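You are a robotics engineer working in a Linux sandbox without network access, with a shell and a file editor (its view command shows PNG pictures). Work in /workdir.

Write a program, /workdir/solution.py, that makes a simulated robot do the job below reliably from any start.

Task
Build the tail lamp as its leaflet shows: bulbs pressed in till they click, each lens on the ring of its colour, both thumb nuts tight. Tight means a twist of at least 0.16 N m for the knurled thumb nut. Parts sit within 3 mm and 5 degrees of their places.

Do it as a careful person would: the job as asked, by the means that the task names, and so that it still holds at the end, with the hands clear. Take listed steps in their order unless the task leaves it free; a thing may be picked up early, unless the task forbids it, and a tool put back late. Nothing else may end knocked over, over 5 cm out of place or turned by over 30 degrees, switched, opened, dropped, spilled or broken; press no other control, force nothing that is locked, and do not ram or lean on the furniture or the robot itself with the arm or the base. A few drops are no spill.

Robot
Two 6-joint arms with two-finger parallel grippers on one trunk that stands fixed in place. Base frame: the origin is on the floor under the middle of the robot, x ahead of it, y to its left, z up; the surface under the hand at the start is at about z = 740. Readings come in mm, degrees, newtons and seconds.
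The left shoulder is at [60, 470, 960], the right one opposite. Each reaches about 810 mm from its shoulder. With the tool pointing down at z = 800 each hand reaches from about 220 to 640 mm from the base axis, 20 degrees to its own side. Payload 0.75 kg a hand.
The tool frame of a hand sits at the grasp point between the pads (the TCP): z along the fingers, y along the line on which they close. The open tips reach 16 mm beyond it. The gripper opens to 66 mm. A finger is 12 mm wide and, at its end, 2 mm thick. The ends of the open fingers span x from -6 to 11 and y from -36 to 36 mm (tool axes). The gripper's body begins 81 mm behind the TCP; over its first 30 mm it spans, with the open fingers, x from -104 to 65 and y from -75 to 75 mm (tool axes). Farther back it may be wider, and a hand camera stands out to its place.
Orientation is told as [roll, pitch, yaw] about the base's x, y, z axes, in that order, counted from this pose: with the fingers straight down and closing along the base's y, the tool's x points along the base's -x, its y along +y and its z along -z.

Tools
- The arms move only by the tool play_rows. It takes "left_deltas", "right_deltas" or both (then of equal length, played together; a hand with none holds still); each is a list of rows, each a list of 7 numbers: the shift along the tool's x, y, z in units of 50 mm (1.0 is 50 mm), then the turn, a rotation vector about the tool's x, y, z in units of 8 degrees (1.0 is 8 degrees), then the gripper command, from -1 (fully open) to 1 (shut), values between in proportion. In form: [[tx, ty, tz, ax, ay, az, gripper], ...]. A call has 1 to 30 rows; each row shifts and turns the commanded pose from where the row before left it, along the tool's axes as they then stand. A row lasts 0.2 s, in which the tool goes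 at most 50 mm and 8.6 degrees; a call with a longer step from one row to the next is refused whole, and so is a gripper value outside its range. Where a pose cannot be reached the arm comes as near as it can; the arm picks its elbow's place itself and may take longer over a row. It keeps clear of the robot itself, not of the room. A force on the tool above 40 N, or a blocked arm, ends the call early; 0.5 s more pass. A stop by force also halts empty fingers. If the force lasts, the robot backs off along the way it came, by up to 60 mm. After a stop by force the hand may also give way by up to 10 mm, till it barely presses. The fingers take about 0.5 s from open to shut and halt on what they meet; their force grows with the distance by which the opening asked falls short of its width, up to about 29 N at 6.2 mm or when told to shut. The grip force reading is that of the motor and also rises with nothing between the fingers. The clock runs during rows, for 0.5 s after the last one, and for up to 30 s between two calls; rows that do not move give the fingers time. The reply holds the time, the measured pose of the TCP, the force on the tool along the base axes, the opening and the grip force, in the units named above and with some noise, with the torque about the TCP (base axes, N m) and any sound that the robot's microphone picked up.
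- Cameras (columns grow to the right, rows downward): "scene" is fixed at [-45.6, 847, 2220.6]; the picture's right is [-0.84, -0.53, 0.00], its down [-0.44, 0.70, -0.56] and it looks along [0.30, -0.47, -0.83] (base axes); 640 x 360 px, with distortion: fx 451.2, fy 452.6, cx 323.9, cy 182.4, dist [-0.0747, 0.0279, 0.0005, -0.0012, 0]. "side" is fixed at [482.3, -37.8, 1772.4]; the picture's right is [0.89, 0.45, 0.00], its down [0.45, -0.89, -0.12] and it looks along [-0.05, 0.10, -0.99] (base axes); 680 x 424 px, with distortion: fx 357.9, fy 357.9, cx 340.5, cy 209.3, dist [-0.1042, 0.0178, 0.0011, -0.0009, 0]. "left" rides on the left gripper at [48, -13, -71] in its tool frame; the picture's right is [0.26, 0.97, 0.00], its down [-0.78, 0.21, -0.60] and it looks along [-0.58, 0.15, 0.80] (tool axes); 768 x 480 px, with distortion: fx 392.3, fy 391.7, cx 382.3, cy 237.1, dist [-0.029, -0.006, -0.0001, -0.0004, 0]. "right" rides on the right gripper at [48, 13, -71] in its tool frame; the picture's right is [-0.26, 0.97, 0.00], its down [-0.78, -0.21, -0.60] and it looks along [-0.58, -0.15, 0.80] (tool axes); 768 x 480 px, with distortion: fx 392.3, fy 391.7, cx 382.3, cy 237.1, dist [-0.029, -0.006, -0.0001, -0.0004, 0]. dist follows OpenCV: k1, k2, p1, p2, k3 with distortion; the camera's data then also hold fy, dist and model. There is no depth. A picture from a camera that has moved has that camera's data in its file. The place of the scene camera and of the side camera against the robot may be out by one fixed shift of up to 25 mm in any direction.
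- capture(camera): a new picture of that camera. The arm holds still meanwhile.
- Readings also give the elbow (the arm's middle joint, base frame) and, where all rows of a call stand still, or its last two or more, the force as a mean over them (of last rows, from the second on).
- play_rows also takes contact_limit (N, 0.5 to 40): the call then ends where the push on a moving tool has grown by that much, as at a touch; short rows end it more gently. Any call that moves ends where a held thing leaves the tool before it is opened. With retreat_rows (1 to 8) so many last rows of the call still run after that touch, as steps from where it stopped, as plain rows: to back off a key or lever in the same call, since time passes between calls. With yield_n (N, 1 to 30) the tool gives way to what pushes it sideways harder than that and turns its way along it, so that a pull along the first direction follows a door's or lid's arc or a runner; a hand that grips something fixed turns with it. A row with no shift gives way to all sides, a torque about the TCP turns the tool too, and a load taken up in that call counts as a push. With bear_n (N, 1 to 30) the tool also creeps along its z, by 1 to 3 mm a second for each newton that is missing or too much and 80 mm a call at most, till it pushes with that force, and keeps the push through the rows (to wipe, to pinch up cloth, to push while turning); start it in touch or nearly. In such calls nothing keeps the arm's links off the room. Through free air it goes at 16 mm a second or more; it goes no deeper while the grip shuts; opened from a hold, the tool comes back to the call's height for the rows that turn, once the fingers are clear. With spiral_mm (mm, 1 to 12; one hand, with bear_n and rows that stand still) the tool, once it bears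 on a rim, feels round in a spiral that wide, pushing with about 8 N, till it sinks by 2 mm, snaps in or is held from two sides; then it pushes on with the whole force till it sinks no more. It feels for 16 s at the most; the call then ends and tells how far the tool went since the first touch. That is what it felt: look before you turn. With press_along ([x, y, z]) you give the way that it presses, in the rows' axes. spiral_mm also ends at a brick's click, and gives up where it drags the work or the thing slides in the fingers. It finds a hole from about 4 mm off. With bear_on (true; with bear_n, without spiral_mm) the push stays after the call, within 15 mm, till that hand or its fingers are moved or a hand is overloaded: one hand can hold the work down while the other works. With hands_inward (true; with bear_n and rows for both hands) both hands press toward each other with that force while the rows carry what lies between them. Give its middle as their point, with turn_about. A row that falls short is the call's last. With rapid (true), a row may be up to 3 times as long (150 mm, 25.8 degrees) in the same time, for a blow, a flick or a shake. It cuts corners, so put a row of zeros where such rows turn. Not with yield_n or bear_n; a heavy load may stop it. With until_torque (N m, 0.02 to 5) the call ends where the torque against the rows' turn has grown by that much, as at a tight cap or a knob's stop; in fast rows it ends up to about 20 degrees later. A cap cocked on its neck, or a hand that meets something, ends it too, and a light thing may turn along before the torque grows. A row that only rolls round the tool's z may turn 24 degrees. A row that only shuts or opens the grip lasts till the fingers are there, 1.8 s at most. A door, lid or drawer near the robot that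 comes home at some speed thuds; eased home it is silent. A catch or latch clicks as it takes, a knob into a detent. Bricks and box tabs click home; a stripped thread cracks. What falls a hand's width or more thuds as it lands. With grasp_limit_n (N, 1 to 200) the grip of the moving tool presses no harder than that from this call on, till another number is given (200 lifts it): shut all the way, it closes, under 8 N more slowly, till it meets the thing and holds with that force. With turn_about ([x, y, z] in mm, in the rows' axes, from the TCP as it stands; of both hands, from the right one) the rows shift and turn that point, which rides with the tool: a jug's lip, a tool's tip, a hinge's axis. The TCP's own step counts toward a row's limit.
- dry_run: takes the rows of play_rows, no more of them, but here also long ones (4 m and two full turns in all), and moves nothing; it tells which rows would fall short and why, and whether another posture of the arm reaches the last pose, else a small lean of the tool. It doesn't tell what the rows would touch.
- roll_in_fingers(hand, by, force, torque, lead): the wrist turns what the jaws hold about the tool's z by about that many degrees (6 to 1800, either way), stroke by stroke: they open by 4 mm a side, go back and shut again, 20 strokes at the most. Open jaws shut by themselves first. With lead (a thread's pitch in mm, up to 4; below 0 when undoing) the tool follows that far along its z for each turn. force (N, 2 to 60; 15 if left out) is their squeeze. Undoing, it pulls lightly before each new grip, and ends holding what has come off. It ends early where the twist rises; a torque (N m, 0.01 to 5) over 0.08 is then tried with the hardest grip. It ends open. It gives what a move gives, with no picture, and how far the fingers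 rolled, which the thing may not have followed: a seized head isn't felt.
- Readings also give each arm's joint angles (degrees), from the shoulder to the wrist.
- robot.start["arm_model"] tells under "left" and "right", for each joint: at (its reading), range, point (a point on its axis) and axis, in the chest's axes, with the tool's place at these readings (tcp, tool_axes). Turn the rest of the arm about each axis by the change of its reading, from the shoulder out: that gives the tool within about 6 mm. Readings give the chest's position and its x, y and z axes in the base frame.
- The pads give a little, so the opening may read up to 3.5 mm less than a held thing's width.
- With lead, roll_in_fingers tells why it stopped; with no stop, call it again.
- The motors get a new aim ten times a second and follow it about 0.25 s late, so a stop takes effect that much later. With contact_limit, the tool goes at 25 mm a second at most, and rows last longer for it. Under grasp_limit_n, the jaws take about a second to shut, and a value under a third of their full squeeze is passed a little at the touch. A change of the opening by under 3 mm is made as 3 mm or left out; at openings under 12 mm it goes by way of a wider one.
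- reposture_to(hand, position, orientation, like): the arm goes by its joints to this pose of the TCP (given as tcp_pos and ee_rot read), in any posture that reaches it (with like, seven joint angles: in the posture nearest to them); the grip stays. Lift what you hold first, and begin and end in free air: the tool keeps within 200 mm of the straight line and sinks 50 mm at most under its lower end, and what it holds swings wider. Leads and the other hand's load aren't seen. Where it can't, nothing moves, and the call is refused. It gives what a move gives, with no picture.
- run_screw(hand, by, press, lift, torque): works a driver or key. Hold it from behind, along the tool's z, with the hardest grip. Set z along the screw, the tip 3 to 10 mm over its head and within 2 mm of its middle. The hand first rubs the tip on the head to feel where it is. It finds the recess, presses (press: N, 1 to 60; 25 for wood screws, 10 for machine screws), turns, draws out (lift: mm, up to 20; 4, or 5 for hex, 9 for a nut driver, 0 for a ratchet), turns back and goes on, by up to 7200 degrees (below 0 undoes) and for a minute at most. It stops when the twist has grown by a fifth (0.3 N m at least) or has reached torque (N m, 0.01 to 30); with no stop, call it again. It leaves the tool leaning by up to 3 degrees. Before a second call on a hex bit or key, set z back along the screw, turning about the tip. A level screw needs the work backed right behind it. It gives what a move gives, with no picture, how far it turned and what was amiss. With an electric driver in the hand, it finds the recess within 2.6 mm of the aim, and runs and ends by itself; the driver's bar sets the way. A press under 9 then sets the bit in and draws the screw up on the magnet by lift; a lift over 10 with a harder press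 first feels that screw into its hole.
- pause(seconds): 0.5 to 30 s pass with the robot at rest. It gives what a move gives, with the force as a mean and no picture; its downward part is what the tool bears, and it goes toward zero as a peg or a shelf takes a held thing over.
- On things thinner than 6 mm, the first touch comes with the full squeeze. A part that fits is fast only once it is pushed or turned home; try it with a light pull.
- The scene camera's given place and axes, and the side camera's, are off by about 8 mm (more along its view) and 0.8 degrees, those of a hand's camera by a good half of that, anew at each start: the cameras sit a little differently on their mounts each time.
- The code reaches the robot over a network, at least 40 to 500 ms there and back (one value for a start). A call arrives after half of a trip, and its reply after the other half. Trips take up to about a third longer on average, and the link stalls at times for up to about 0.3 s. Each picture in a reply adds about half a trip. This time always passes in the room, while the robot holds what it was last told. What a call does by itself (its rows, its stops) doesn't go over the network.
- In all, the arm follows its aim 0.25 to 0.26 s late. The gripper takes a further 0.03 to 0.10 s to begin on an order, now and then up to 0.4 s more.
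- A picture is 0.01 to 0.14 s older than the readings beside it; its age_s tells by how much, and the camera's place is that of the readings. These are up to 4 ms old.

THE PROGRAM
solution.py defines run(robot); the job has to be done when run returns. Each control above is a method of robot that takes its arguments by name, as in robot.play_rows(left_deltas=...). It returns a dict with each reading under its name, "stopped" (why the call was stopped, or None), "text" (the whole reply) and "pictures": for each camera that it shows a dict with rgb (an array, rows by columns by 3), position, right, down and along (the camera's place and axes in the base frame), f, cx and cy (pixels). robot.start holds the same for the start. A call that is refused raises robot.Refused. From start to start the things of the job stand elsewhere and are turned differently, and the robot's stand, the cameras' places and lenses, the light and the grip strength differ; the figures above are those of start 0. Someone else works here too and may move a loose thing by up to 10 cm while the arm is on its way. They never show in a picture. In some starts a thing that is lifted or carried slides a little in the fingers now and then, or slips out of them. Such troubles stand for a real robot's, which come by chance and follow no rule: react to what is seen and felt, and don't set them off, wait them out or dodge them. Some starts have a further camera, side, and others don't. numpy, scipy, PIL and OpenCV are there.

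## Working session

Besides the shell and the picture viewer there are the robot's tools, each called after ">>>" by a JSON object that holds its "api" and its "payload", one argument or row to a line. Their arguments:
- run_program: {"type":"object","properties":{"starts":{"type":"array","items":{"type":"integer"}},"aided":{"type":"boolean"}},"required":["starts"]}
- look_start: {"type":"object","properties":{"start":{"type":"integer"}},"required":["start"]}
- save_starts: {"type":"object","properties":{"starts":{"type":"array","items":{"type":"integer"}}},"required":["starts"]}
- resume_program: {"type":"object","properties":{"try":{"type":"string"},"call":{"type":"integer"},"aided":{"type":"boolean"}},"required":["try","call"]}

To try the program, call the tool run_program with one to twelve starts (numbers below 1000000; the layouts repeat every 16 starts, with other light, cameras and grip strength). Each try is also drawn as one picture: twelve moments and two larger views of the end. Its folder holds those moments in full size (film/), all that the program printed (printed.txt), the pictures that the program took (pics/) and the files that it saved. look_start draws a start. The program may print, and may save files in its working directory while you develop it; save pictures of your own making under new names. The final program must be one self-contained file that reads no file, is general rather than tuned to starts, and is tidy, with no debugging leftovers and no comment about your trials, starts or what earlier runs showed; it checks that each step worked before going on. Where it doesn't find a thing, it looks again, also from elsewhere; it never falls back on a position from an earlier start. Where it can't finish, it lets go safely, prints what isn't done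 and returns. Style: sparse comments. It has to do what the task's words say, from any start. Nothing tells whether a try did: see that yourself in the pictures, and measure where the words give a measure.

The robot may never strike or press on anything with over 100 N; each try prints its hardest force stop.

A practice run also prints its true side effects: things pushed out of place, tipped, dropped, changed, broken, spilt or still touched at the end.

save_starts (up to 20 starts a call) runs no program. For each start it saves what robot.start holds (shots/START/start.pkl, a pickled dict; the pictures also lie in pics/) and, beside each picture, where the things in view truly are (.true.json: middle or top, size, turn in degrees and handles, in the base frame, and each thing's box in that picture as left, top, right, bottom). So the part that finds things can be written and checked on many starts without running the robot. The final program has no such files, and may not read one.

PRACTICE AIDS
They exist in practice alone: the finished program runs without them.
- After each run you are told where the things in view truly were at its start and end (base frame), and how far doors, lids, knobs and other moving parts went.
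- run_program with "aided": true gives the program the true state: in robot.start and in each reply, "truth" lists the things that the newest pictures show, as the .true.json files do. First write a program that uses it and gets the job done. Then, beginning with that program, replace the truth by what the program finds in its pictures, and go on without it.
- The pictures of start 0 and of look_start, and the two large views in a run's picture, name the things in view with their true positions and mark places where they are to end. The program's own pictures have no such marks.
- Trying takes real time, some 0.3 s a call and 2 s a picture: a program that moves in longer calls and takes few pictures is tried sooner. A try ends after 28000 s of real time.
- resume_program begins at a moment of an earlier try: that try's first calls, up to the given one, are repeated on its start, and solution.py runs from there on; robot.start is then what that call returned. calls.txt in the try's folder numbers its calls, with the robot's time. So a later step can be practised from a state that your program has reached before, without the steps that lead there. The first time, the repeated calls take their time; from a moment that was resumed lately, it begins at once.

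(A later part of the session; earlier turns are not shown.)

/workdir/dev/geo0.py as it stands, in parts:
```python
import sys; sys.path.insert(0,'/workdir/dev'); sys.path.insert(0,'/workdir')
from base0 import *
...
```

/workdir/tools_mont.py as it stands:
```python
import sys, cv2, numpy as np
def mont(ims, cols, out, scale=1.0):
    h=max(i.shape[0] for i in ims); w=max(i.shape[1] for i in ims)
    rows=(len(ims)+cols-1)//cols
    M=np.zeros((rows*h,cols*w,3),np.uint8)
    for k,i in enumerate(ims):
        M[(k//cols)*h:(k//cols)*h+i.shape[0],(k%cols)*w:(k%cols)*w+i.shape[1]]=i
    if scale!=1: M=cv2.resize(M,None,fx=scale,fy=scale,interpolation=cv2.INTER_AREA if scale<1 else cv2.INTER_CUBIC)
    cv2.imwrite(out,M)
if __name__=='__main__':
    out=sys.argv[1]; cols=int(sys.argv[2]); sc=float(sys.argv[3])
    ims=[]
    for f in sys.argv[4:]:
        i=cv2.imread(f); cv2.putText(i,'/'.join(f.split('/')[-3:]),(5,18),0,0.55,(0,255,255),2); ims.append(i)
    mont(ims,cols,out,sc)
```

View /workdir/tmp/a.png

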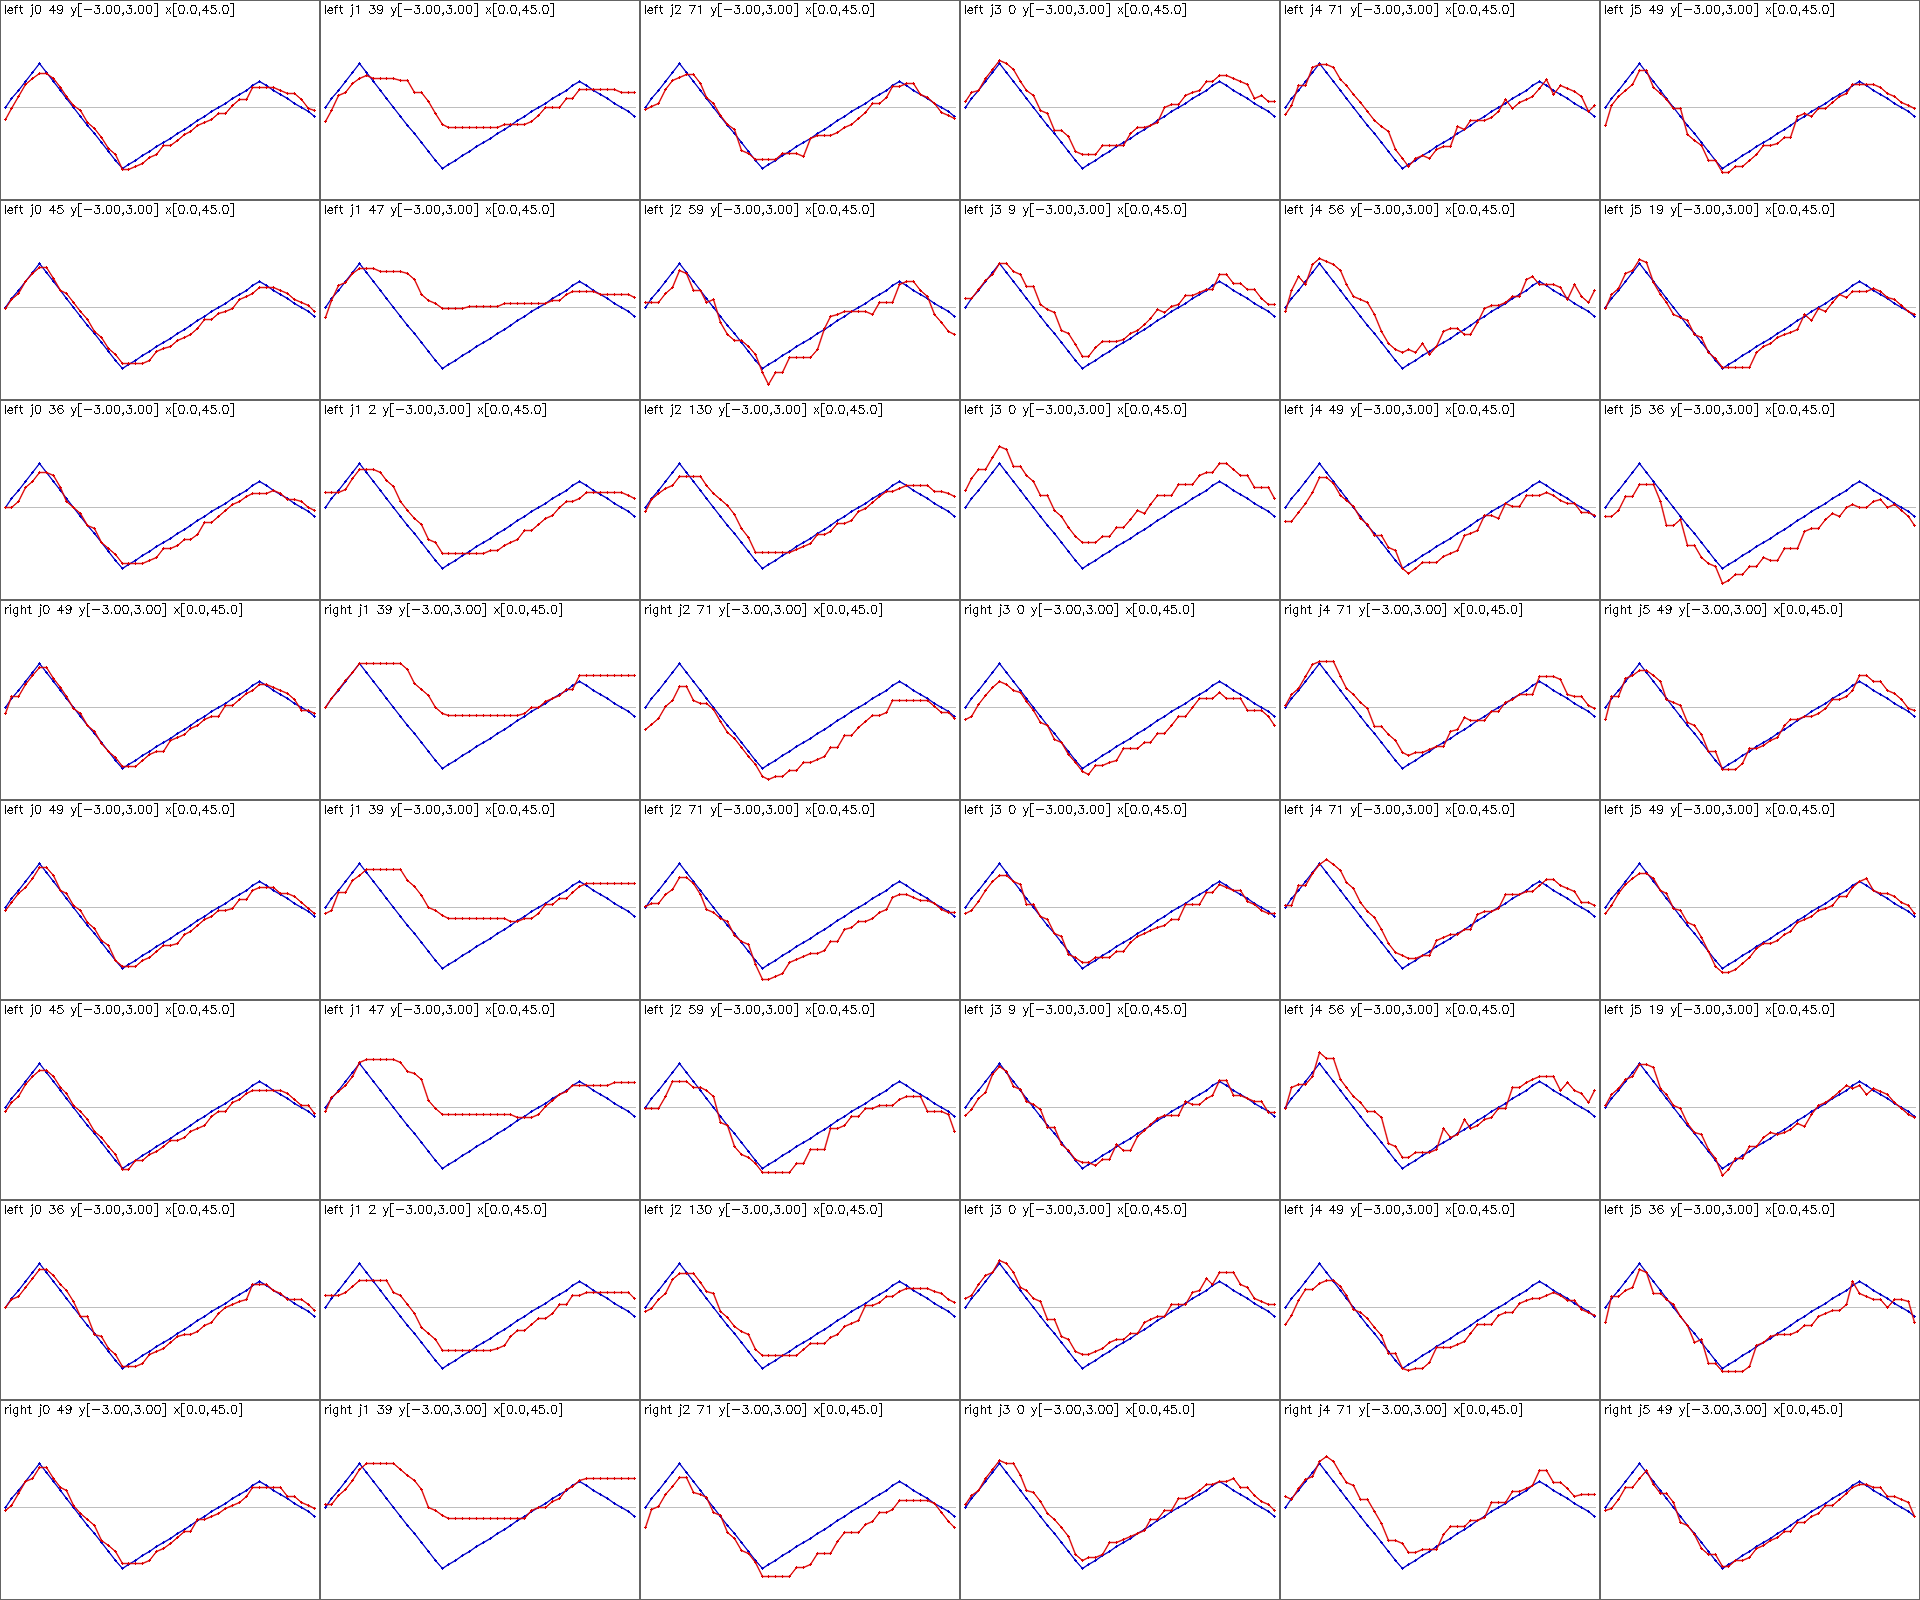

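```bash
mkdir -p /workdir/dev/src && cd /workdir && cat > dev/src/10_geometry.py <<'E'
"""Builds the tail lamp: reflectors, bulbs, lenses, bezel, thumb nuts. Units are mm, degrees and newtons."""
import itertools

import cv2
import numpy as np

X, Y, Z = np.eye(3)
DOWN = np.diag([-1.0, 1.0, -1.0])


class Trouble(Exception):
    """A step did not work."""


def unit(v):
    v = np.asarray(v, float)
    return v / (np.linalg.norm(v, axis=-1, keepdims=True) + 1e-12)


def length(v):
    return np.linalg.norm(v, axis=-1)


def wrap(a, period=360.0):
    return (a + period / 2) % period - period / 2


def heading(v):
    return np.degrees(np.arctan2(v[1], v[0]))


def angle(u, v):
    return np.degrees(np.arccos(np.clip(unit(u) @ unit(v), -1, 1)))


def rot(v):
    return cv2.Rodrigues(np.radians(np.asarray(v, float)))[0]


def rotvec(R):
    s = np.array([R[2, 1] - R[1, 2], R[0, 2] - R[2, 0], R[1, 0] - R[0, 1]]) / 2
    c = (np.trace(R) - 1) / 2
    if c < -0.9:
        return np.degrees(cv2.Rodrigues(R)[0].ravel())
    return np.degrees(unit(s) * np.arctan2(length(s), c))


def pose(p=(0, 0, 0), R=np.eye(3)):
    T = np.eye(4)
    T[:3, :3], T[:3, 3] = R, p
    return T


def flat_pose(p, yaw=0.0):
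    return pose(p, rot(Z * yaw))


def inverse(T):
    return pose(-T[:3, :3].T @ T[:3, 3], T[:3, :3].T)


def apply(T, P):
    return np.asarray(P, float) @ T[:3, :3].T + T[:3, 3]


def twist(x):
    return pose(x[:3], rot(x[3:6]))


def untwist(T):
    return np.r_[T[:3, 3], rotvec(T[:3, :3])]


def shifted(T, d):
    return pose(T[:3, 3] + d, T[:3, :3])


def turned(T, v, about):
    R = rot(v)
    return pose(about + R @ (T[:3, 3] - about), R @ T[:3, :3])


def between(A, B, s):
    w = rotvec(A[:3, :3].T @ B[:3, :3])
    return pose(A[:3, 3] + s * (B[:3, 3] - A[:3, 3]), A[:3, :3] @ rot(w * s))


def hand_axes(yaw, lean=0.0):
    """Fingers down and closing across the heading yaw; a positive lean lowers the camera's side."""
    return rot(Z * yaw) @ rot(-Y * lean) @ DOWN


def jacobian(f, x, r):
    return np.stack([(f(x + 0.01 * e) - r) / 0.01 for e in np.eye(len(x))], 1)


def solve(f, x, spread, soft=None, rounds=3):
    """Gauss-Newton with a prior of that spread around zero; returns the solution and its information."""
    x, stiffness = np.array(x, float), 1 / np.square(spread)
    for _ in range(rounds):
        r = f(x)
        J = jacobian(f, x, r)
        w = np.ones(len(r)) if soft is None else 1 / (1 + (r / soft) ** 2)
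        H = J.T @ (J * w[:, None]) + np.diag(stiffness)
        x -= np.linalg.solve(H, J.T @ (w * r) + stiffness * x)
    return x, H


E
cat > dev/src/20_arm.py <<'E'
UPPER_ARM, FOREARM, HAND, KINK = 305.9, 300.0, 199.75, 11.25
FULL_OPENING = 66.0


class Arm:
    """One arm. Poses are true ones: the readings, corrected by the calibration in bias."""

    def __init__(self, robot, side):
        self.robot, self.side = robot, side
        self.mirror = -1 if side == "left" else 1
        start = robot.start
        self.shoulder = np.add(start["arm_model"][side]["point"][1], np.round(start["chest position"]))
        self.bias = np.zeros(18)
        self.opening = FULL_OPENING
        self.heard = ""
        self.read(start)
        self.mount = inverse(self.reading) @ camera_pose(start["pictures"][side])
        self.resync()

    def links(self, q):
        m = self.mirror
        R = rot(Z * m * q[0])
        elbow = self.shoulder + UPPER_ARM * (R @ rot(Y * (q[1] + KINK)))[:, 2]
        R = R @ rot(Y * (q[1] + q[2]))
        wrist = elbow + FOREARM * R[:, 2]
        R = R @ rot(Z * m * q[3]) @ rot(Y * q[4]) @ rot(Z * m * q[5])
        return elbow, wrist, pose(wrist + HAND * R[:, 2], R)

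    def forward(self, q):
        return self.links(q)[2]

    def joints(self, T):
        """Joint angles for a pose, elbow up; a pose out of reach gives the stretched arm."""
        m = self.mirror
        w = T[:3, 3] - HAND * T[:3, 2] - self.shoulder
        d = np.clip(length(w), 50, UPPER_ARM + FOREARM - 0.01)
        lift = np.degrees(np.arccos((UPPER_ARM ** 2 + d * d - FOREARM ** 2) / (2 * UPPER_ARM * d)))
        bend = np.degrees(np.arccos((d * d - UPPER_ARM ** 2 - FOREARM ** 2) / (2 * UPPER_ARM * FOREARM)))
        slope = angle(w, Z) - lift
        E = (rot(Z * heading(w)) @ rot(Y * (slope + bend))).T @ T[:3, :3]
        return np.array([m * heading(w), slope - KINK, bend + KINK, m * heading(E[:, 2]), angle(E[:, 2], Z),
                         m * heading([-E[2, 0], E[2, 1]])])

    def stand(self, bias):
        return pose(self.shoulder) @ twist(bias[12:]) @ pose(-self.shoulder)

    def corrected(self, reading, bias=None):
        bias = self.bias if bias is None else bias
        q = self.joints(reading)
        return self.stand(bias) @ self.forward(q + bias[:6]) @ inverse(self.forward(q)) @ reading

    def motors(self, T):
        return self.joints(inverse(self.stand(self.bias)) @ T) - self.bias[:6]

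    def camera(self, bias=None):
        return self.mount @ twist((self.bias if bias is None else bias)[6:12])

    @property
    def tool(self):
        return self.corrected(self.reading)

    def ease(self, T):
        """Degrees by which a pose stays inside the well-behaved range of the joints."""
        q = self.motors(T)
        return min(100 - abs(q[0]), 67 - q[1], q[2] - 27, 160 - q[2], 110 - abs(q[3]), q[4] - 16, 120 - q[4],
                   168 - abs(q[5]))

    def read(self, reply):
        roll, pitch, yaw = reply[self.side + "_ee_rot"]
        self.reading = pose(reply[self.side + "_tcp_pos"], rot(Z * yaw) @ rot(Y * pitch) @ rot(X * roll) @ DOWN)
        self.force = np.array(reply.get(self.side + "_mean force", reply[self.side + "_force"]))
        self.torque = np.array(reply[self.side + "_ft_torque"])
        self.width = reply[self.side + "_width"]
        self.stopped = reply.get("stopped")
        self.heard += reply.get("text", "")

    def dead_band(self):
        """How far each joint's aim has to run ahead before it moves down or up."""
        load = length((self.reading[:3, 3] - HAND * self.reading[:3, 2] - self.shoulder)[:2]) / 550
        return (np.array([-0.1, -1.4 * load ** 1.5, -0.1, -0.15, -0.2, -0.15]),
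                np.array([0.1, 0.2, 0.35, 0.15, 0.15, 0.15]))

    def resync(self):
        self.aim = self.reading.copy()
        self.low, self.high = self.dead_band()

    def rows(self, aims):
        rows = []
        for goal in aims:
            step = untwist(inverse(self.aim) @ goal)
            n = int(max(length(step[:3]) / 48, length(step[3:]) / 8.3)) + 1
            for aim in [between(self.aim, goal, (i + 1) / n) for i in range(n)]:
                step = untwist(inverse(self.aim) @ aim)
                rows.append([*(step[:3] / 50).tolist(), *(step[3:] / 8).tolist(), self.grip])
                self.aim = aim
        return rows

    @property
    def grip(self):
        return float(np.clip(1 - 2 * self.opening / FULL_OPENING, -1, 1))

    def still(self, n=1):
        return [[0.0] * 6 + [self.grip]] * n

    def play(self, rows, **options):
        for i in range(0, len(rows), 30):
            self.read(self.robot.play_rows(**{self.side + "_deltas": rows[i:i + 30]}, **options))
            if self.stopped:
                self.resync()
                return False
        return True

    def set_opening(self, opening, **options):
        self.opening = opening
        self.play(self.still(3), **options)

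    def path(self, goals, speed):
        """Aims that lead along straight lines through the goals, each ahead of its joints by their dead band."""
        aims, here, q = [], self.tool, self.joints(self.reading)
        lead = self.joints(self.aim) - q
        for goal in goals:
            step = untwist(inverse(here) @ goal)
            n = int(max(length(step[:3]), length(step[3:]) * 4.5) / speed) + 1
            for i in range(n):
                s = (i + 1) / n
                motors = self.motors(between(here, goal, s if n < 4 else 0.6 * s + 0.4 * s * s * (3 - 2 * s)))
                lead = np.where(motors - q > 0.08, self.high, np.where(motors - q < -0.08, self.low, lead))
                q = motors
                aims.append(self.forward(q + lead))
            here = goal
        return aims

    def learn_band(self, before):
        q = self.joints(self.reading)
        slack, moved = self.joints(self.aim) - q, q - before
        low, high = self.dead_band()
        up, down = (moved > 0.15) | (slack > self.high), (moved < -0.15) | (slack < self.low)
        up, down = up & ~(slack < self.low), down & ~(slack > self.high)
        self.high = np.where(up, slack, np.where(down, slack + high - low, self.high))
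        self.low = self.high - (high - low)

    def move(self, *goals, speed=30.0, **options):
        """Goes through free air; raises Trouble if something stops the arm."""
        q = self.joints(self.reading)
        low, high = self.dead_band()
        self.aim = self.forward(q + np.clip(self.joints(self.aim) - q, low - 0.3, high + 0.3))
        self.low, self.high = low, high
        if not self.play(self.rows(self.path(goals, speed)) + self.still(), **options):
            raise Trouble(f"the {self.side} arm was stopped: {self.stopped}")
        self.learn_band(q)

    def error(self, goal, point):
        tool = self.tool
        return np.r_[apply(goal, point) - apply(tool, point), rotvec(goal[:3, :3] @ tool[:3, :3].T)]

    def settle(self, goal, point=(0, 0, 0), side=0.5, up=1.5, turn=1.0, tries=10):
        """Brings a point that rides with the tool to its place, leaving small errors to the lightest joints."""
        scale = np.array([side, side, up, turn, turn, turn])
        for _ in range(tries):
            e = self.error(goal, point)
            if max(length(e[:2]) / side, abs(e[2]) / up, length(e[3:]) / turn / 1.5) < 1:
                return True
            q = self.joints(self.reading)
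            here = self.forward(q + self.bias[:6])

            def left_over(dq):
                T = self.forward(q + self.bias[:6] + dq)
                return (np.r_[apply(T, point) - apply(here, point), rotvec(T[:3, :3] @ here[:3, :3].T)] - e) / scale
            spread = np.array([0.3, 0.3, 0.6, 1.5, 1.5, 1.5]) * max(1.0, length(e[:3]) / 2)
            dq = solve(left_over, np.zeros(6), spread, rounds=1)[0]
            idle = np.abs(dq) < [0.08, 0.1 if dq[1] > 0 else 0.25, 0.12, 0, 0, 0]
            dq = solve(left_over, np.zeros(6), np.where(idle, 1e-3, spread), rounds=1)[0]
            aim = np.where(np.abs(dq) < 0.04, self.joints(self.aim), q + 0.85 * dq + np.where(dq > 0, self.high, self.low))
            if not self.play(self.rows([self.forward(aim)]) + self.still()):
                raise Trouble(f"the {self.side} arm was stopped: {self.stopped}")
            self.learn_band(q)
        return False

    def look(self):
        picture = self.robot.capture(camera=self.side)["pictures"][self.side]
        self.reading = camera_pose(picture) @ inverse(self.mount)
        return View(picture, self)

    def viewpoint(self, target, distance, axes, pixel=(382, 110)):
        """The tool pose that shows the target at about that pixel."""
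        ray = unit([(pixel[0] - 382) / 392, (pixel[1] - 237) / 392, 1])
        return pose(target - axes @ apply(self.camera(), ray * distance), axes)


E
cat > dev/src/30_view.py <<'E'
def camera_pose(picture):
    u, _, vt = np.linalg.svd(np.stack([picture["right"], picture["down"], picture["along"]], 1))
    return pose(picture["position"], u @ vt)


def sample(image, uv):
    uv = np.asarray(uv, np.float32)
    return cv2.remap(image, uv[..., 0], uv[..., 1], cv2.INTER_LINEAR, borderMode=cv2.BORDER_REPLICATE)


class View:
    """A picture with its camera's true pose."""

    def __init__(self, picture, arm=None):
        self.rgb = cv2.GaussianBlur(np.asarray(picture["rgb"], np.float32), (0, 0), 0.7)
        self.focal = np.array([picture["f"], picture.get("fy", picture["f"])])
        self.middle = np.array([picture["cx"], picture["cy"]])
        self.dist = np.array(picture.get("dist", np.zeros(5)), float)
        self.size = np.array(self.rgb.shape[1::-1])
        self.arm = arm
        self.pose = camera_pose(picture)
        if arm:
            self.reading, self.width = arm.reading, arm.width
            self.update()

    def update(self):
        self.tool = self.arm.corrected(self.reading)
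        self.pose = self.tool @ self.arm.camera()

    @property
    def eye(self):
        return self.pose[:3, 3]

    def project(self, P):
        c = (np.asarray(P, float) - self.eye) @ self.pose[:3, :3]
        x, y = c[..., 0] / np.maximum(c[..., 2], 1), c[..., 1] / np.maximum(c[..., 2], 1)
        k1, k2, p1, p2, k3 = self.dist
        r = np.minimum(x * x + y * y, 2.0)
        g = 1 + r * (k1 + r * (k2 + r * k3))
        bent = [x * g + 2 * p1 * x * y + p2 * (r + 2 * x * x), y * g + p1 * (r + 2 * y * y) + 2 * p2 * x * y]
        return np.stack(bent, -1) * self.focal + self.middle

    def rays(self, uv):
        K = np.array([[self.focal[0], 0, self.middle[0]], [0, self.focal[1], self.middle[1]], [0, 0, 1]])
        flat = cv2.undistortPoints(np.array(uv, float).reshape(-1, 1, 2), K, self.dist).reshape(-1, 2)
        return unit(np.c_[flat, np.ones(len(flat))]) @ self.pose[:3, :3].T

    def inside(self, uv, margin=3):
        return np.all((uv > margin) & (uv < self.size - 1 - margin), axis=-1)

    def outline(self, points, along, out):
        """Pixels of edge points and their outward normals in the picture."""
        uv = self.project(points)
        t = self.project(points + 0.1 * along) - uv
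        n = unit(np.c_[t[:, 1], -t[:, 0]])
        return uv, n * np.sign(np.sum(n * (self.project(points + 0.1 * out) - uv), 1))[:, None]


def find_edges(image, uv, normals, reach, contrast):
    """Along each normal, the nearby place where the image falls most steeply."""
    t = np.arange(-reach - 1.5, reach + 1.6, 0.5)
    profile = sample(image, uv[:, None] + normals[:, None] * t[None, :, None])
    fall, t = profile[:, :-2] - profile[:, 2:], t[1:-1]
    if fall.ndim == 3:
        fall = length(fall)
    k = np.clip(np.argmax(fall * np.exp(-0.5 * (t / reach) ** 2), 1), 1, len(t) - 2)
    a, b, c = (fall[np.arange(len(k)), k + i] for i in (-1, 0, 1))
    offset = t[k] + 0.25 * np.clip((a - c) / np.minimum(a - 2 * b + c, -1e-6), -2, 2)
    return uv + normals * offset[:, None], (b > contrast) & (b >= a) & (b >= c)


def circle(centre, radius, n=48, inward=False):
    """Points, tangents and outward directions of a level circle."""
    a = np.arange(n) * 2 * np.pi / n
    out = np.c_[np.cos(a), np.sin(a), 0 * a]
    return np.stack([centre + radius * out, np.cross(Z, out), -out if inward else out], 1)


def moved_edges(T, edges):
    return apply(T, edges[:, 0]), edges[:, 1] @ T[:3, :3].T, edges[:, 2] @ T[:3, :3].T


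E
cat > dev/src/40_housing.py <<'E'
PLATE, PITCH, RING = 14.0, 72.0, (26.4, 33.0)
RINGS = np.vstack([circle([0, k * PITCH, PLATE], r, 64, r == RING[0]) for k in (-1, 0, 1) for r in RING])


def fit_rings(view, housing, spread, reaches=(8, 5, 3, 2, 2)):
    """Fits the housing's pose to its painted rings; returns the pose, its information and the edge count."""
    red, x = np.ascontiguousarray(view.rgb[..., 0]), np.zeros(6)
    for reach in reaches:
        uv, normals = view.outline(*moved_edges(housing @ twist(x), RINGS))
        found, ok = find_edges(red, uv, normals, reach, 14)
        ok &= view.inside(uv)

        def misfit(x):
            return np.sum((view.project(apply(housing @ twist(x), RINGS[ok, 0])) - found[ok]) * normals[ok], 1)
        x, information = solve(misfit, x, spread, max(reach / 4, 0.4))
    return housing @ twist(x), information, int(np.sum(np.abs(misfit(x)) < 0.7))


def search_rings(view, housing, span, yaws):
    """Coarse search for the row of rings around an expected pose."""
    step = 2.0
    gx, gy = np.meshgrid(np.arange(-span[0] - 50, span[0] + 50, step), np.arange(-span[1] - 130, span[1] + 130, step))
    uv = view.project(apply(housing, np.stack([gx, gy, 0 * gx + PLATE], -1)))
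    red = sample(np.ascontiguousarray(view.rgb[..., 0]), uv)
    ridges = np.clip(cv2.GaussianBlur(red, (0, 0), 1.0) - cv2.GaussianBlur(red, (0, 0), 3.0), -20, 20)
    ridges = (ridges * view.inside(uv)).astype(np.float32)
    tx, ty = np.meshgrid(np.arange(-70, 71, step), np.arange(-134, 135, step))
    best = (-np.inf,)
    for scale, yaw in itertools.product((0.86, 0.93, 1.0, 1.08, 1.16), yaws):
        centres = [scale * k * PITCH * rot(Z * yaw)[:2, 1] for k in (-1, 0, 1)]
        bands = sum(np.exp(-0.5 * ((np.hypot(tx - cx, ty - cy) - scale * np.mean(RING)) / 3) ** 2) for cx, cy in centres)
        bands -= cv2.GaussianBlur(bands, (0, 0), 3.0)
        match = cv2.filter2D(ridges, -1, (bands / np.linalg.norm(bands)).astype(np.float32), borderType=cv2.BORDER_CONSTANT)
        match *= (np.abs(gx) < span[0]) & (np.abs(gy) < span[1])
        k = np.unravel_index(match.argmax(), match.shape)
        best = max(best, (match[k], gx[k], gy[k], yaw, scale))
    _, x, y, yaw, scale = best
    found = housing @ flat_pose([x, y, 0], yaw)
    return shifted(found, (apply(found, Z * PLATE) - view.eye) * (1 / scale - 1))


BIAS_SPREAD = np.array([1.0, 1.0, 1.0, 1.5, 4.0, 4.0, 4.0, 4.0, 4.0, 0.4, 0.4, 0.4, 12.0, 12.0, 3.0, 0.4, 0.4, 2.0])


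def calibrate(arm, housing, sightings):
    """Joint offsets, camera mount and stand that explain how the housing looked from each pose."""
    def misfit(bias):
        camera = arm.camera(bias)
        return np.concatenate([whiten @ untwist(inverse(arm.corrected(reading, bias) @ camera @ seen) @ housing)
                               for reading, seen, whiten in sightings])
    arm.bias = solve(misfit, arm.bias, BIAS_SPREAD, soft=None if len(sightings) < 5 else 3.0)[0]
    return np.sqrt(np.mean(misfit(arm.bias).reshape(-1, 6) ** 2, 1))


def sighting(view, found, information):
    noise = 0.25 * np.linalg.inv(information) + np.diag([0.2, 0.2, 0.2, 0.04, 0.04, 0.04]) ** 2
    return view.reading, inverse(view.pose) @ found, np.linalg.cholesky(np.linalg.inv(noise)).T


E
cat > dev/build.py <<'E'
import sys,glob
parts=[open(f).read() for f in sorted(glob.glob('/workdir/dev/src/*.py'))]
src=''.join(parts)
for f in sys.argv[1:]: src+='\n'+open(f).read()
open('/workdir/solution.py','w').write(src.rstrip()+'\n')
E
cat > dev/lib.py <<'E'
import glob,pickle,sys,types,time
sys.path.insert(0,'/workdir'); sys.path.insert(0,'/workdir/dev')
for f in sorted(glob.glob('/workdir/dev/src/*.py')): exec(compile(open(f).read(),f,'exec'))
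from tools_mont import mont
np.set_printoptions(precision=2,suppress=True,linewidth=200)
def fake_arm(start,side): return Arm(types.SimpleNamespace(start=pickle.load(open(f'/workdir/shots/{start}/start.pkl','rb'))),side)
def old_view(arm,e):
    arm.reading=camera_pose(e['pic'])@inverse(arm.mount); arm.width=e['r'][arm.side+'_width']; v=View(e['pic'],arm); v.raw=e['pic']['rgb']; return v
def canvas(v,s=1,box=None):
    im=v.raw[:,:,::-1] if hasattr(v,'raw') else v.rgb[:,:,::-1].astype(np.uint8)
    box=box or (0,0,*v.size); x0,y0,x1,y1=box
    M=np.array([[s,0,(0.5-x0)*s-.5],[0,s,(0.5-y0)*s-.5]]); return cv2.warpAffine(im,M,(int((x1-x0)*s),int((y1-y0)*s)),flags=cv2.INTER_CUBIC),M
def dots(c,uv,col=(0,255,0),r=6):
    im,M=c
    for u in np.reshape(uv,(-1,2))@M[:,:2].T+M[:,2]:
        if np.abs(u).max()<3000: cv2.circle(im,tuple(np.round(u*8).astype(int)),r,col,-1,cv2.LINE_AA,3)
    return c
def label(c,t): cv2.putText(c[0],str(t),(4,16),0,0.5,(0,255,255),1,cv2.LINE_AA); return c
def around(v,P,half):
    u=v.project(P).round().astype(int); return (u[0]-half,u[1]-half,u[0]+half,u[1]+half)
E
cat > dev/cal7.py <<'E'
exec(open('/workdir/dev/lib.py').read())
out={}
for run,st in(('004_start9',9),('004_start13',13)):
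    D=pickle.load(open(f'runs/{run}/log.pkl','rb')); h=D['h']; H=twist([h['centre'][0],h['centre'][1],740,0,0,h['yaw']+90])@twist([5,0,0,0,0,0])
    for k,side in(('L','left'),('R','right')):
        a=fake_arm(st,side); S=[]
        for e in D[k]:
            if e['tag']!='cal': continue
            v=old_view(a,e); T=search_rings(v,H,(45,45),(-6,-3,0,3,6)); T,I,n=fit_rings(v,T,[30,30,30,8,8,8])
            if n>200: S.append(sighting(v,T,I))
        t=time.time(); r=calibrate(a,H,S); r=calibrate(a,H,S); print(run,side,len(S),a.bias,time.time()-t); print(r)
        full=a.bias.copy(); out[st,side]=(full,H)
        tests=[pose(p,hand_axes(y,l)) for p,y,l in(([400,0,770],0,0),([480,0,770],45*a.mirror,25),([300,-350*a.mirror,760],60,0),([550,-300*a.mirror,760],0,20),([250,0,760],-70*a.mirror,0))]
        for n in(4,8,12):
            a.bias=np.zeros(18); calibrate(a,H,S[:n]); calibrate(a,H,S[:n]); print(n,[float(length((a.corrected(T)-a.corrected(T,full))[:3,3]).round(1)) for T in tests],(a.bias-full)[6:9])
pickle.dump(out,open('tmp/bias.pkl','wb'))
E
python3 dev/cal7.py
```

```text
004_start9 left 43 [ 0.02 -0.58 -0.19 -0.17  3.97 -2.75 -4.65  0.77 -4.48 -0.12 -0.03  0.06 12.03  0.26 -2.21  0.3   0.62 -0.09] 0.8569567203521729
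[15.3   0.8   0.7   0.52  0.56  0.66  0.96  0.41  0.68  0.74  0.77  0.36  3.35  0.55  0.9   8.72  2.35  1.51  1.56  0.6   0.34  0.9   0.66  0.4   1.23  0.45  0.89  0.73  0.43  1.13  0.54  0.6   1.31
  0.76  0.8   0.84  0.68  0.61  0.88  0.81  0.56  0.4   0.55]
4 [7.6, 10.6, 16.6, 16.5, 4.5] [-2.72  1.47  7.74]
8 [0.9, 0.9, 1.2, 1.6, 0.9] [ 0.07  0.16 -0.48]
12 [0.5, 0.5, 0.7, 0.7, 0.6] [ 0.27  0.21 -0.4 ]
004_start9 right 45 [ 0.04 -0.37  0.05 -1.01 -1.04  0.42  2.81 -2.77  6.99  0.17 -0.37 -0.3  -6.82  1.02 -2.78 -0.16  0.16  0.16] 0.889472246170044
[0.34 0.76 0.44 0.47 0.51 0.54 0.53 0.31 0.64 0.49 0.38 0.6  0.68 0.22 0.39 0.7  0.75 0.31 0.85 0.42 1.01 0.66 0.63 0.43 0.51 0.67 0.5  0.54 1.49 0.37 0.73 0.36 0.66 0.74 0.66 0.61 0.66 0.41 0.44
 0.39 0.6  0.56 0.43 0.66 0.37]
4 [0.9, 0.5, 2.7, 2.1, 1.7] [ 0.19 -0.15 -0.42]
8 [0.2, 0.3, 0.7, 0.8, 0.5] [ 0.26 -0.06 -0.28]
12 [0.3, 0.4, 0.4, 0.7, 0.3] [ 0.02  0.15 -0.29]
004_start13 left 45 [ 0.06  0.22 -0.01 -0.78  1.45  3.52 -2.51  0.98  0.89  0.61  0.09  0.05  2.86 -1.1  -2.11  0.25 -0.31 -0.24] 0.904118537902832
[0.67 0.62 0.46 0.3  0.54 0.44 0.52 0.7  0.4  0.87 0.35 0.45 0.55 0.49 0.44 0.39 0.59 0.36 0.62 0.62 0.75 0.67 0.89 0.61 0.7  0.55 0.57 0.53 0.54 0.47 0.41 0.33 0.34 0.49 0.89 0.56 0.34 0.41 0.41
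 0.73 0.47 0.33 0.45 0.29 0.33]
4 [0.7, 0.8, 0.8, 0.9, 0.7] [ 0.43 -0.59 -0.54]
8 [0.8, 0.7, 0.5, 0.5, 0.9] [ 0.51 -0.26 -0.02]
12 [0.2, 0.2, 0.2, 0.1, 0.4] [ 0.11 -0.16  0.02]
004_start13 right 45 [ 0.    0.45 -0.4  -0.42  1.97  4.29 -3.2   0.35 -4.48 -0.43 -0.14 -0.01  1.92  0.59 -2.24 -0.11 -0.36  0.02] 0.8996486663818359
[0.49 0.36 0.54 0.46 0.59 0.65 0.87 0.35 0.57 0.45 0.46 0.56 0.59 0.59 0.52 0.63 0.52 0.31 1.69 0.59 0.53 0.53 0.44 0.49 0.37 0.25 0.39 0.36 0.4  0.52 0.46 0.87 0.69 0.59 0.3  0.42 0.52 0.65 0.47
 0.49 0.19 0.36 0.59 0.75 0.53]
4 [2.0, 2.0, 2.9, 2.5, 2.5] [ 0.03 -1.44  1.39]
8 [0.6, 0.6, 0.6, 1.1, 0.4] [-0.27 -0.23  0.05]
12 [0.4, 0.5, 0.7, 1.0, 0.4] [-0.14 -0.13  0.11]
```

```bash
cd /workdir; cat > dev/cal8.py <<'E'
exec(open('/workdir/dev/lib.py').read())
B=pickle.load(open('tmp/bias.pkl','rb'))
D=pickle.load(open(f'runs/004_start9/log.pkl','rb')); a=fake_arm(9,'left'); a.bias,H=B[9,'left']
for i,e in enumerate(D['L']):
    if e['tag']!='cal': continue
    v=old_view(a,e); T,I,n=fit_rings(v,H,[30,30,30,8,8,8])
    true=H@inverse(T)@v.tool
    d=untwist(inverse(v.tool)@true)
    q=a.joints(v.reading)
    if n>200 and (length(d[:3])>0.5 or i%4==0): print(i,n,q,v.tool[:3,3],v.tool[:3,2],'tool err',d,'dq',a.motors(true)-a.motors(v.tool),e['pic']['age_s'],e['r']['left_force'])
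E
python3 dev/cal8.py
```

```text
9 300 [43.58 53.5  31.57 14.14 99.82 28.58] [433.52  59.98 922.75] [-0.28 -0.07 -0.96] tool err [ 6.35 -4.75  1.05 -0.28 -0.26  0.48] dq [ 0.81 -2.07  3.68 -0.35 -1.86 -0.15] 0.031 [-7.7, 5.5, -1.7]
12 320 [44.98 32.83 84.31 27.5  46.2  24.93] [397.72  43.22 861.74] [-0.07 -0.44 -0.9 ] tool err [-0.12  0.12 -0.09  0.01 -0.05  0.02] dq [-0.01 -0.03  0.05  0.   -0.06 -0.04] 0.027 [1.9, -1.0, 0.6]
16 291 [53.43 14.55 88.59  7.03 61.23 78.69] [332.07  81.96 971.63] [ 0.03 -0.23 -0.97] tool err [-0.12  0.15  0.2   0.05  0.05  0.  ] dq [-0.04 -0.03  0.09  0.08 -0.1  -0.08] 0.046 [2.3, -3.7, -0.6]
19 330 [ 70.03  55.    33.63 -22.39  92.04  60.26] [334.9  -34.49 905.47] [ 0.32  0.2  -0.92] tool err [ 0.47  0.35  0.04  0.07 -0.06  0.01] dq [ 0.03 -0.42  0.82  0.   -0.45  0.17] 0.035 [-3.2, 8.0, -0.2]
20 308 [ 45.    22.48 100.6   25.66  36.42   4.16] [375.25  86.34 868.23] [ 0.03 -0.43 -0.9 ] tool err [-0.26 -0.08 -0.02  0.03  0.1  -0.04] dq [-0.03  0.07 -0.15  0.02  0.18  0.02] 0.038 [2.2, -3.0, -1.2]
21 245 [ 59.85  52.83  29.6  -11.29  99.5   20.32] [381.65  11.69 936.91] [ 0.11  0.18 -0.98] tool err [ 2.   -1.02  0.03 -0.04 -0.22  0.04] dq [ 0.2  -1.25  2.44 -0.04 -1.32  0.38] 0.042 [-4.1, 6.6, -2.3]
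24 305 [54.61 52.55 29.16  6.77 94.65 11.67] [382.89  -8.64 938.51] [-0.1  -0.07 -0.99] tool err [ 3.49 -3.95  0.39 -0.25 -0.19  0.29] dq [ 0.54 -1.89  3.58 -0.31 -1.89  0.02] 0.047 [0.7, -0.9, 0.6]
25 278 [ 63.96  48.3   29.25 -15.5  107.81  34.12] [346.03  21.73 987.98] [ 0.15  0.26 -0.96] tool err [ 1.25 -0.04  0.59  0.02 -0.04 -0.07] dq [ 0.07 -0.79  1.61  0.09 -0.82  0.37] 0.026 [-2.4, 4.5, -2.6]
27 326 [35.07 34.62 63.75 31.33 80.12 37.52] [431.82  90.85 956.18] [-0.31 -0.41 -0.86] tool err [-0.63  0.15 -0.34 -0.06  0.05 -0.1 ] dq [-0.06  0.15 -0.28 -0.03  0.21  0.11] 0.043 [-4.2, 3.8, -1.4]
28 317 [37.82 34.41 65.1  21.16 78.17  2.05] [432.06  99.65 935.56] [-0.23 -0.27 -0.93] tool err [-0.23 -0.09 -0.2  -0.04  0.1  -0.06] dq [ 0.01  0.13 -0.27 -0.05  0.23  0.13] 0.024 [5.5, -5.2, 0.4]
30 318 [ 36.99  28.42  79.29  25.64  65.85 -10.8 ] [418.97 106.66 920.12] [-0.19 -0.37 -0.91] tool err [-0.48 -0.2  -0.25 -0.09  0.11 -0.08] dq [ 0.05  0.12 -0.3  -0.15  0.23  0.26] 0.042 [-4.2, 2.9, -0.2]
32 331 [49.1  16.72 87.08  8.69 60.56 41.8 ] [363.12  91.97 963.56] [ 0.03 -0.25 -0.97] tool err [-0.28  0.13  0.02  0.05  0.1  -0.02] dq [-0.09  0.05 -0.07  0.13  0.07 -0.12] 0.051 [3.7, -3.7, 0.5]
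33 330 [ 80.3   37.21  59.99 -29.68  82.35  51.56] [256.16 -24.34 951.51] [ 0.47  0.12 -0.87] tool err [ 0.36  0.84 -0.01  0.06 -0.06  0.04] dq [-0.03 -0.29  0.47 -0.01 -0.26  0.02] 0.055 [-1.3, 5.8, -1.2]
36 317 [47.4  27.14 95.04 32.02 32.82 -7.08] [380.49  39.33 867.37] [ 0.04 -0.52 -0.85] tool err [-0.09 -0.04  0.36 -0.04 -0.02  0.01] dq [ 0.04  0.05 -0.04 -0.07 -0.06  0.07] 0.041 [3.3, -3.3, -1.3]
40 315 [47.81 20.2  90.4  15.13 53.54 34.13] [364.31  81.32 923.93] [-0.02 -0.31 -0.95] tool err [ 0.04 -0.07  0.    0.05  0.02 -0.01] dq [-0.01 -0.01  0.01  0.06 -0.02 -0.04] 0.052 [3.5, -3.9, -1.1]
48 262 [52.97 28.97 60.91  4.36 73.13 77.43] [387.11  27.55 998.89] [ 0.08 -0.23 -0.97] tool err [ 1.21  0.08 -0.1   0.04 -0.29  0.09] dq [ 0.24 -0.19  0.31 -0.34 -0.25  0.21] 0.05 [-3.5, 4.3, -0.5]
52 288 [47.07 21.5  77.33 18.22 73.11 86.39] [353.03  78.35 980.05] [-0.17 -0.27 -0.95] tool err [-0.04 -0.18  0.03 -0.04  0.01 -0.08] dq [-0.01  0.07 -0.1   0.01  0.07  0.08] 0.032 [0.3, -0.5, -1.6]
```

```bash
cd /workdir; cat > dev/cal9.py <<'E'
exec(open('/workdir/dev/lib.py').read())
B=pickle.load(open('tmp/bias.pkl','rb')); ims=[]
for st in(9,13):
  D=pickle.load(open(f'runs/004_start{st}/log.pkl','rb'))
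  for k,side in(('L','left'),('R','right')):
    a=fake_arm(st,side); a.bias,H=B[st,side]; print(st,side)
    for i,e in enumerate(D[k]):
        if e['tag']!='cal': continue
        v=old_view(a,e); T,I,n=fit_rings(v,H,[30,30,30,8,8,8])
        true=H@inverse(T)@v.tool; d=untwist(inverse(v.tool)@true); q=a.joints(v.reading)
        rd=pose(e['r'][side+'_tcp_pos'])
        if q[2]<42: print(i,n,q,'err',d,'cmd',a.joints(e['cmd']),np.delete(e['r'][side+'_joint angles'],2),'moved since reply',v.reading[:3,3]-rd[:3,3])
        if st==9 and side=='left' and i in(9,24): c=canvas(v); dots(c,v.project(apply(T,RINGS[:,0]))); dots(c,v.project(apply(H,RINGS[:,0])),(255,0,0)); ims.append(c[0])
mont(ims,2,'tmp/a.png')
E
python3 dev/cal9.py
```

```text
9 left
9 300 [43.58 53.5  31.57 14.14 99.82 28.58] err [ 6.35 -4.75  1.05 -0.28 -0.26  0.48] cmd [43.68 52.67 33.39 13.92 98.6  28.43] [ 43.6  53.6  31.3  14.1 100.   28.6] moved since reply [-0.18  0.02 -0.02]
11 340 [ 72.16  49.61  35.39 -19.56  93.14  81.91] err [-0.01  0.38 -0.09  0.04 -0.05  0.01] cmd [ 72.19  50.36  34.2  -19.81  93.81  81.86] [ 72.1  49.7  35.2 -19.5  93.3  81.9] moved since reply [ 0.01 -0.21 -0.18]
19 330 [ 70.03  55.    33.63 -22.39  92.04  60.26] err [ 0.47  0.35  0.04  0.07 -0.06  0.01] cmd [ 69.92  54.79  34.12 -22.47  91.53  60.28] [ 70.   55.   33.6 -22.4  92.1  60.2] moved since reply [ 0.21 -0.02 -0.17]
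21 245 [ 59.85  52.83  29.6  -11.29  99.5   20.32] err [ 2.   -1.02  0.03 -0.04 -0.22  0.04] cmd [ 59.91  53.29  28.81 -11.64  99.69  20.31] [ 59.8  52.9  29.4 -11.3  99.6  20.3] moved since reply [-0.19  0.   -0.04]
24 305 [54.61 52.55 29.16  6.77 94.65 11.67] err [ 3.49 -3.95  0.39 -0.25 -0.19  0.29] cmd [54.4  52.51 29.6   6.56 94.22 11.46] [54.6 52.7 28.9  6.7 94.8 11.7] moved since reply [-0.11 -0.02 -0.19]
25 278 [ 63.96  48.3   29.25 -15.5  107.81  34.12] err [ 1.25 -0.04  0.59  0.02 -0.04 -0.07] cmd [ 63.98  47.79  29.24 -15.55 107.68  34.34] [ 64.   48.4  29.2 -15.5 107.9  34.1] moved since reply [-0.01 -0.24  0.4 ]
9 right
16 346 [ 62.83  49.19  41.9  -11.03  83.56  56.36] err [ 0.18  0.04  0.09  0.02 -0.02  0.01] cmd [ 62.62  49.31  41.75 -10.48  83.59  56.3 ] [ 62.8  49.2  41.9 -11.   83.5  56.4] moved since reply [-0.13  0.11  0.21]
34 351 [ 73.72  51.11  27.53 -21.62 104.45  73.83] err [ 0.49 -0.09  0.39 -0.01 -0.13 -0.02] cmd [ 73.47  49.81  29.9  -20.87 103.19  74.39] [ 73.7  50.9  28.1 -21.6 104.2  73.9] moved since reply [0.08 0.56 0.15]
37 326 [ 58.57  48.9   30.57  -8.26 104.54  32.43] err [ 0.33  0.38 -0.68  0.09 -0.15  0.06] cmd [ 58.61  46.94  32.62  -7.91 103.42  32.36] [ 58.6  48.9  30.3  -8.3 104.8  32.4] moved since reply [ 0.02  0.33 -1.24]
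38 296 [46.27 52.96 38.17 14.38 95.86 68.52] err [ 0.29 -0.17  0.1  -0.05 -0.12 -0.05] cmd [46.1  52.51 39.52 14.8  95.28 68.52] [46.3 53.  38.1 14.4 95.9 68.5] moved since reply [ 0.16  0.01 -0.02]
47 306 [40.36 52.72 37.56 22.8  92.77  4.63] err [ 0.07  0.1   0.13 -0.    0.02 -0.01] cmd [40.17 52.46 38.49 23.35 92.21  3.91] [40.4 52.7 37.6 22.7 92.8  4.7] moved since reply [ 0.32 -0.21  0.48]
13 left
18 260 [ 61.84  60.34  31.01 -21.3  108.79  91.86] err [-0.09  0.19  0.14 -0.01  0.11  0.02] cmd [ 61.77  60.28  31.56 -21.58 108.56  91.77] [ 61.8  60.5  30.7 -21.2 108.9  91.8] moved since reply [-0.02  0.31 -0.03]
25 317 [ 45.33  46.89  32.46   4.32 109.83  27.71] err [ 0.49  0.12  0.09  0.03 -0.07 -0.05] cmd [ 45.28  46.64  33.31   4.58 109.39  27.97] [ 45.3  47.   32.4   4.4 109.9  27.7] moved since reply [ 0.29  0.04 -0.07]
50 286 [ 67.92  48.79  36.37 -18.35 110.99  93.85] err [-0.39  0.24 -0.2   0.03  0.1   0.04] cmd [ 67.87  49.    36.4  -18.33 110.86  93.85] [ 67.9  48.9  36.3 -18.3 110.9  93.8] moved since reply [-0.27  0.31 -0.02]
13 right
11 336 [62.19 56.62 31.65 -1.95 76.75 42.57] err [ 0.34  0.2   0.02  0.01 -0.07  0.01] cmd [62.04 56.56 31.95 -2.   76.42 42.27] [62.2 56.8 31.3 -1.9 77.  42.5] moved since reply [ 0.27 -0.23  0.07]
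19 245 [49.96 47.41 40.58 17.73 85.28 71.72] err [-1.09  0.45 -0.27  0.1   0.32  0.08] cmd [49.86 46.78 40.79 17.51 85.05 71.61] [49.9 47.5 40.4 17.8 85.3 71.6] moved since reply [-0.15 -0.14 -0.01]
27 309 [59.9  62.66 21.68  1.95 84.03 31.31] err [ 0.71 -0.45 -0.18 -0.02 -0.01  0.03] cmd [59.83 60.59 26.14  1.67 81.32 31.15] [59.9 62.9 21.2  2.  84.3 31.2] moved since reply [ 0.05 -0.39 -0.23]
29 276 [56.88 52.52 32.39  5.74 84.27 60.14] err [ 0.16 -0.23  0.09 -0.02 -0.1   0.02] cmd [56.93 52.73 32.24  5.71 84.13 60.1 ] [56.9 52.7 32.   5.8 84.5 60. ] moved since reply [-0.27 -0.17  0.03]
32 287 [61.41 45.77 37.25  2.84 79.94 88.01] err [ 0.29 -0.57  0.26 -0.13 -0.1  -0.04] cmd [61.41 45.55 38.01  2.91 79.22 87.79] [61.4 45.9 37.   2.9 80.1 87.9] moved since reply [-0.24  0.01  0.07]
34 302 [ 74.05  49.55  29.83 -17.89  84.68  70.79] err [ 0.32 -0.33 -0.03 -0.06 -0.07 -0.02] cmd [ 73.96  48.36  32.6  -18.11  83.05  71.36] [ 74.   49.6  29.7 -17.8  84.8  70.6] moved since reply [ 0.15  0.12 -0.05]
37 302 [ 70.56  55.09  36.35 -19.83  81.88  67.56] err [ 0.06 -0.11 -0.04 -0.05  0.01 -0.03] cmd [ 70.49  54.75  36.65 -20.05  81.74  67.4 ] [ 70.6  55.3  36.  -19.8  82.1  67.4] moved since reply [-0.01 -0.04 -0.19]
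40 259 [51.32 57.86 32.36 14.94 79.9  49.16] err [ 0.46 -0.38  0.03 -0.01 -0.23 -0.02] cmd [51.33 57.63 32.91 14.77 79.39 48.83] [51.3 57.7 32.7 15.  79.9 49. ] moved since reply [ 0.35  0.46 -0.52]
42 279 [ 78.06  52.99  38.3  -26.99  79.45 103.72] err [-0.44  0.22 -0.05  0.01  0.13 -0.  ] cmd [ 77.95  52.98  38.83 -27.61  78.85 104.24] [ 78.   53.2  37.9 -26.9  79.6 103.5] moved since reply [-0.02 -0.03 -0.1 ]
```

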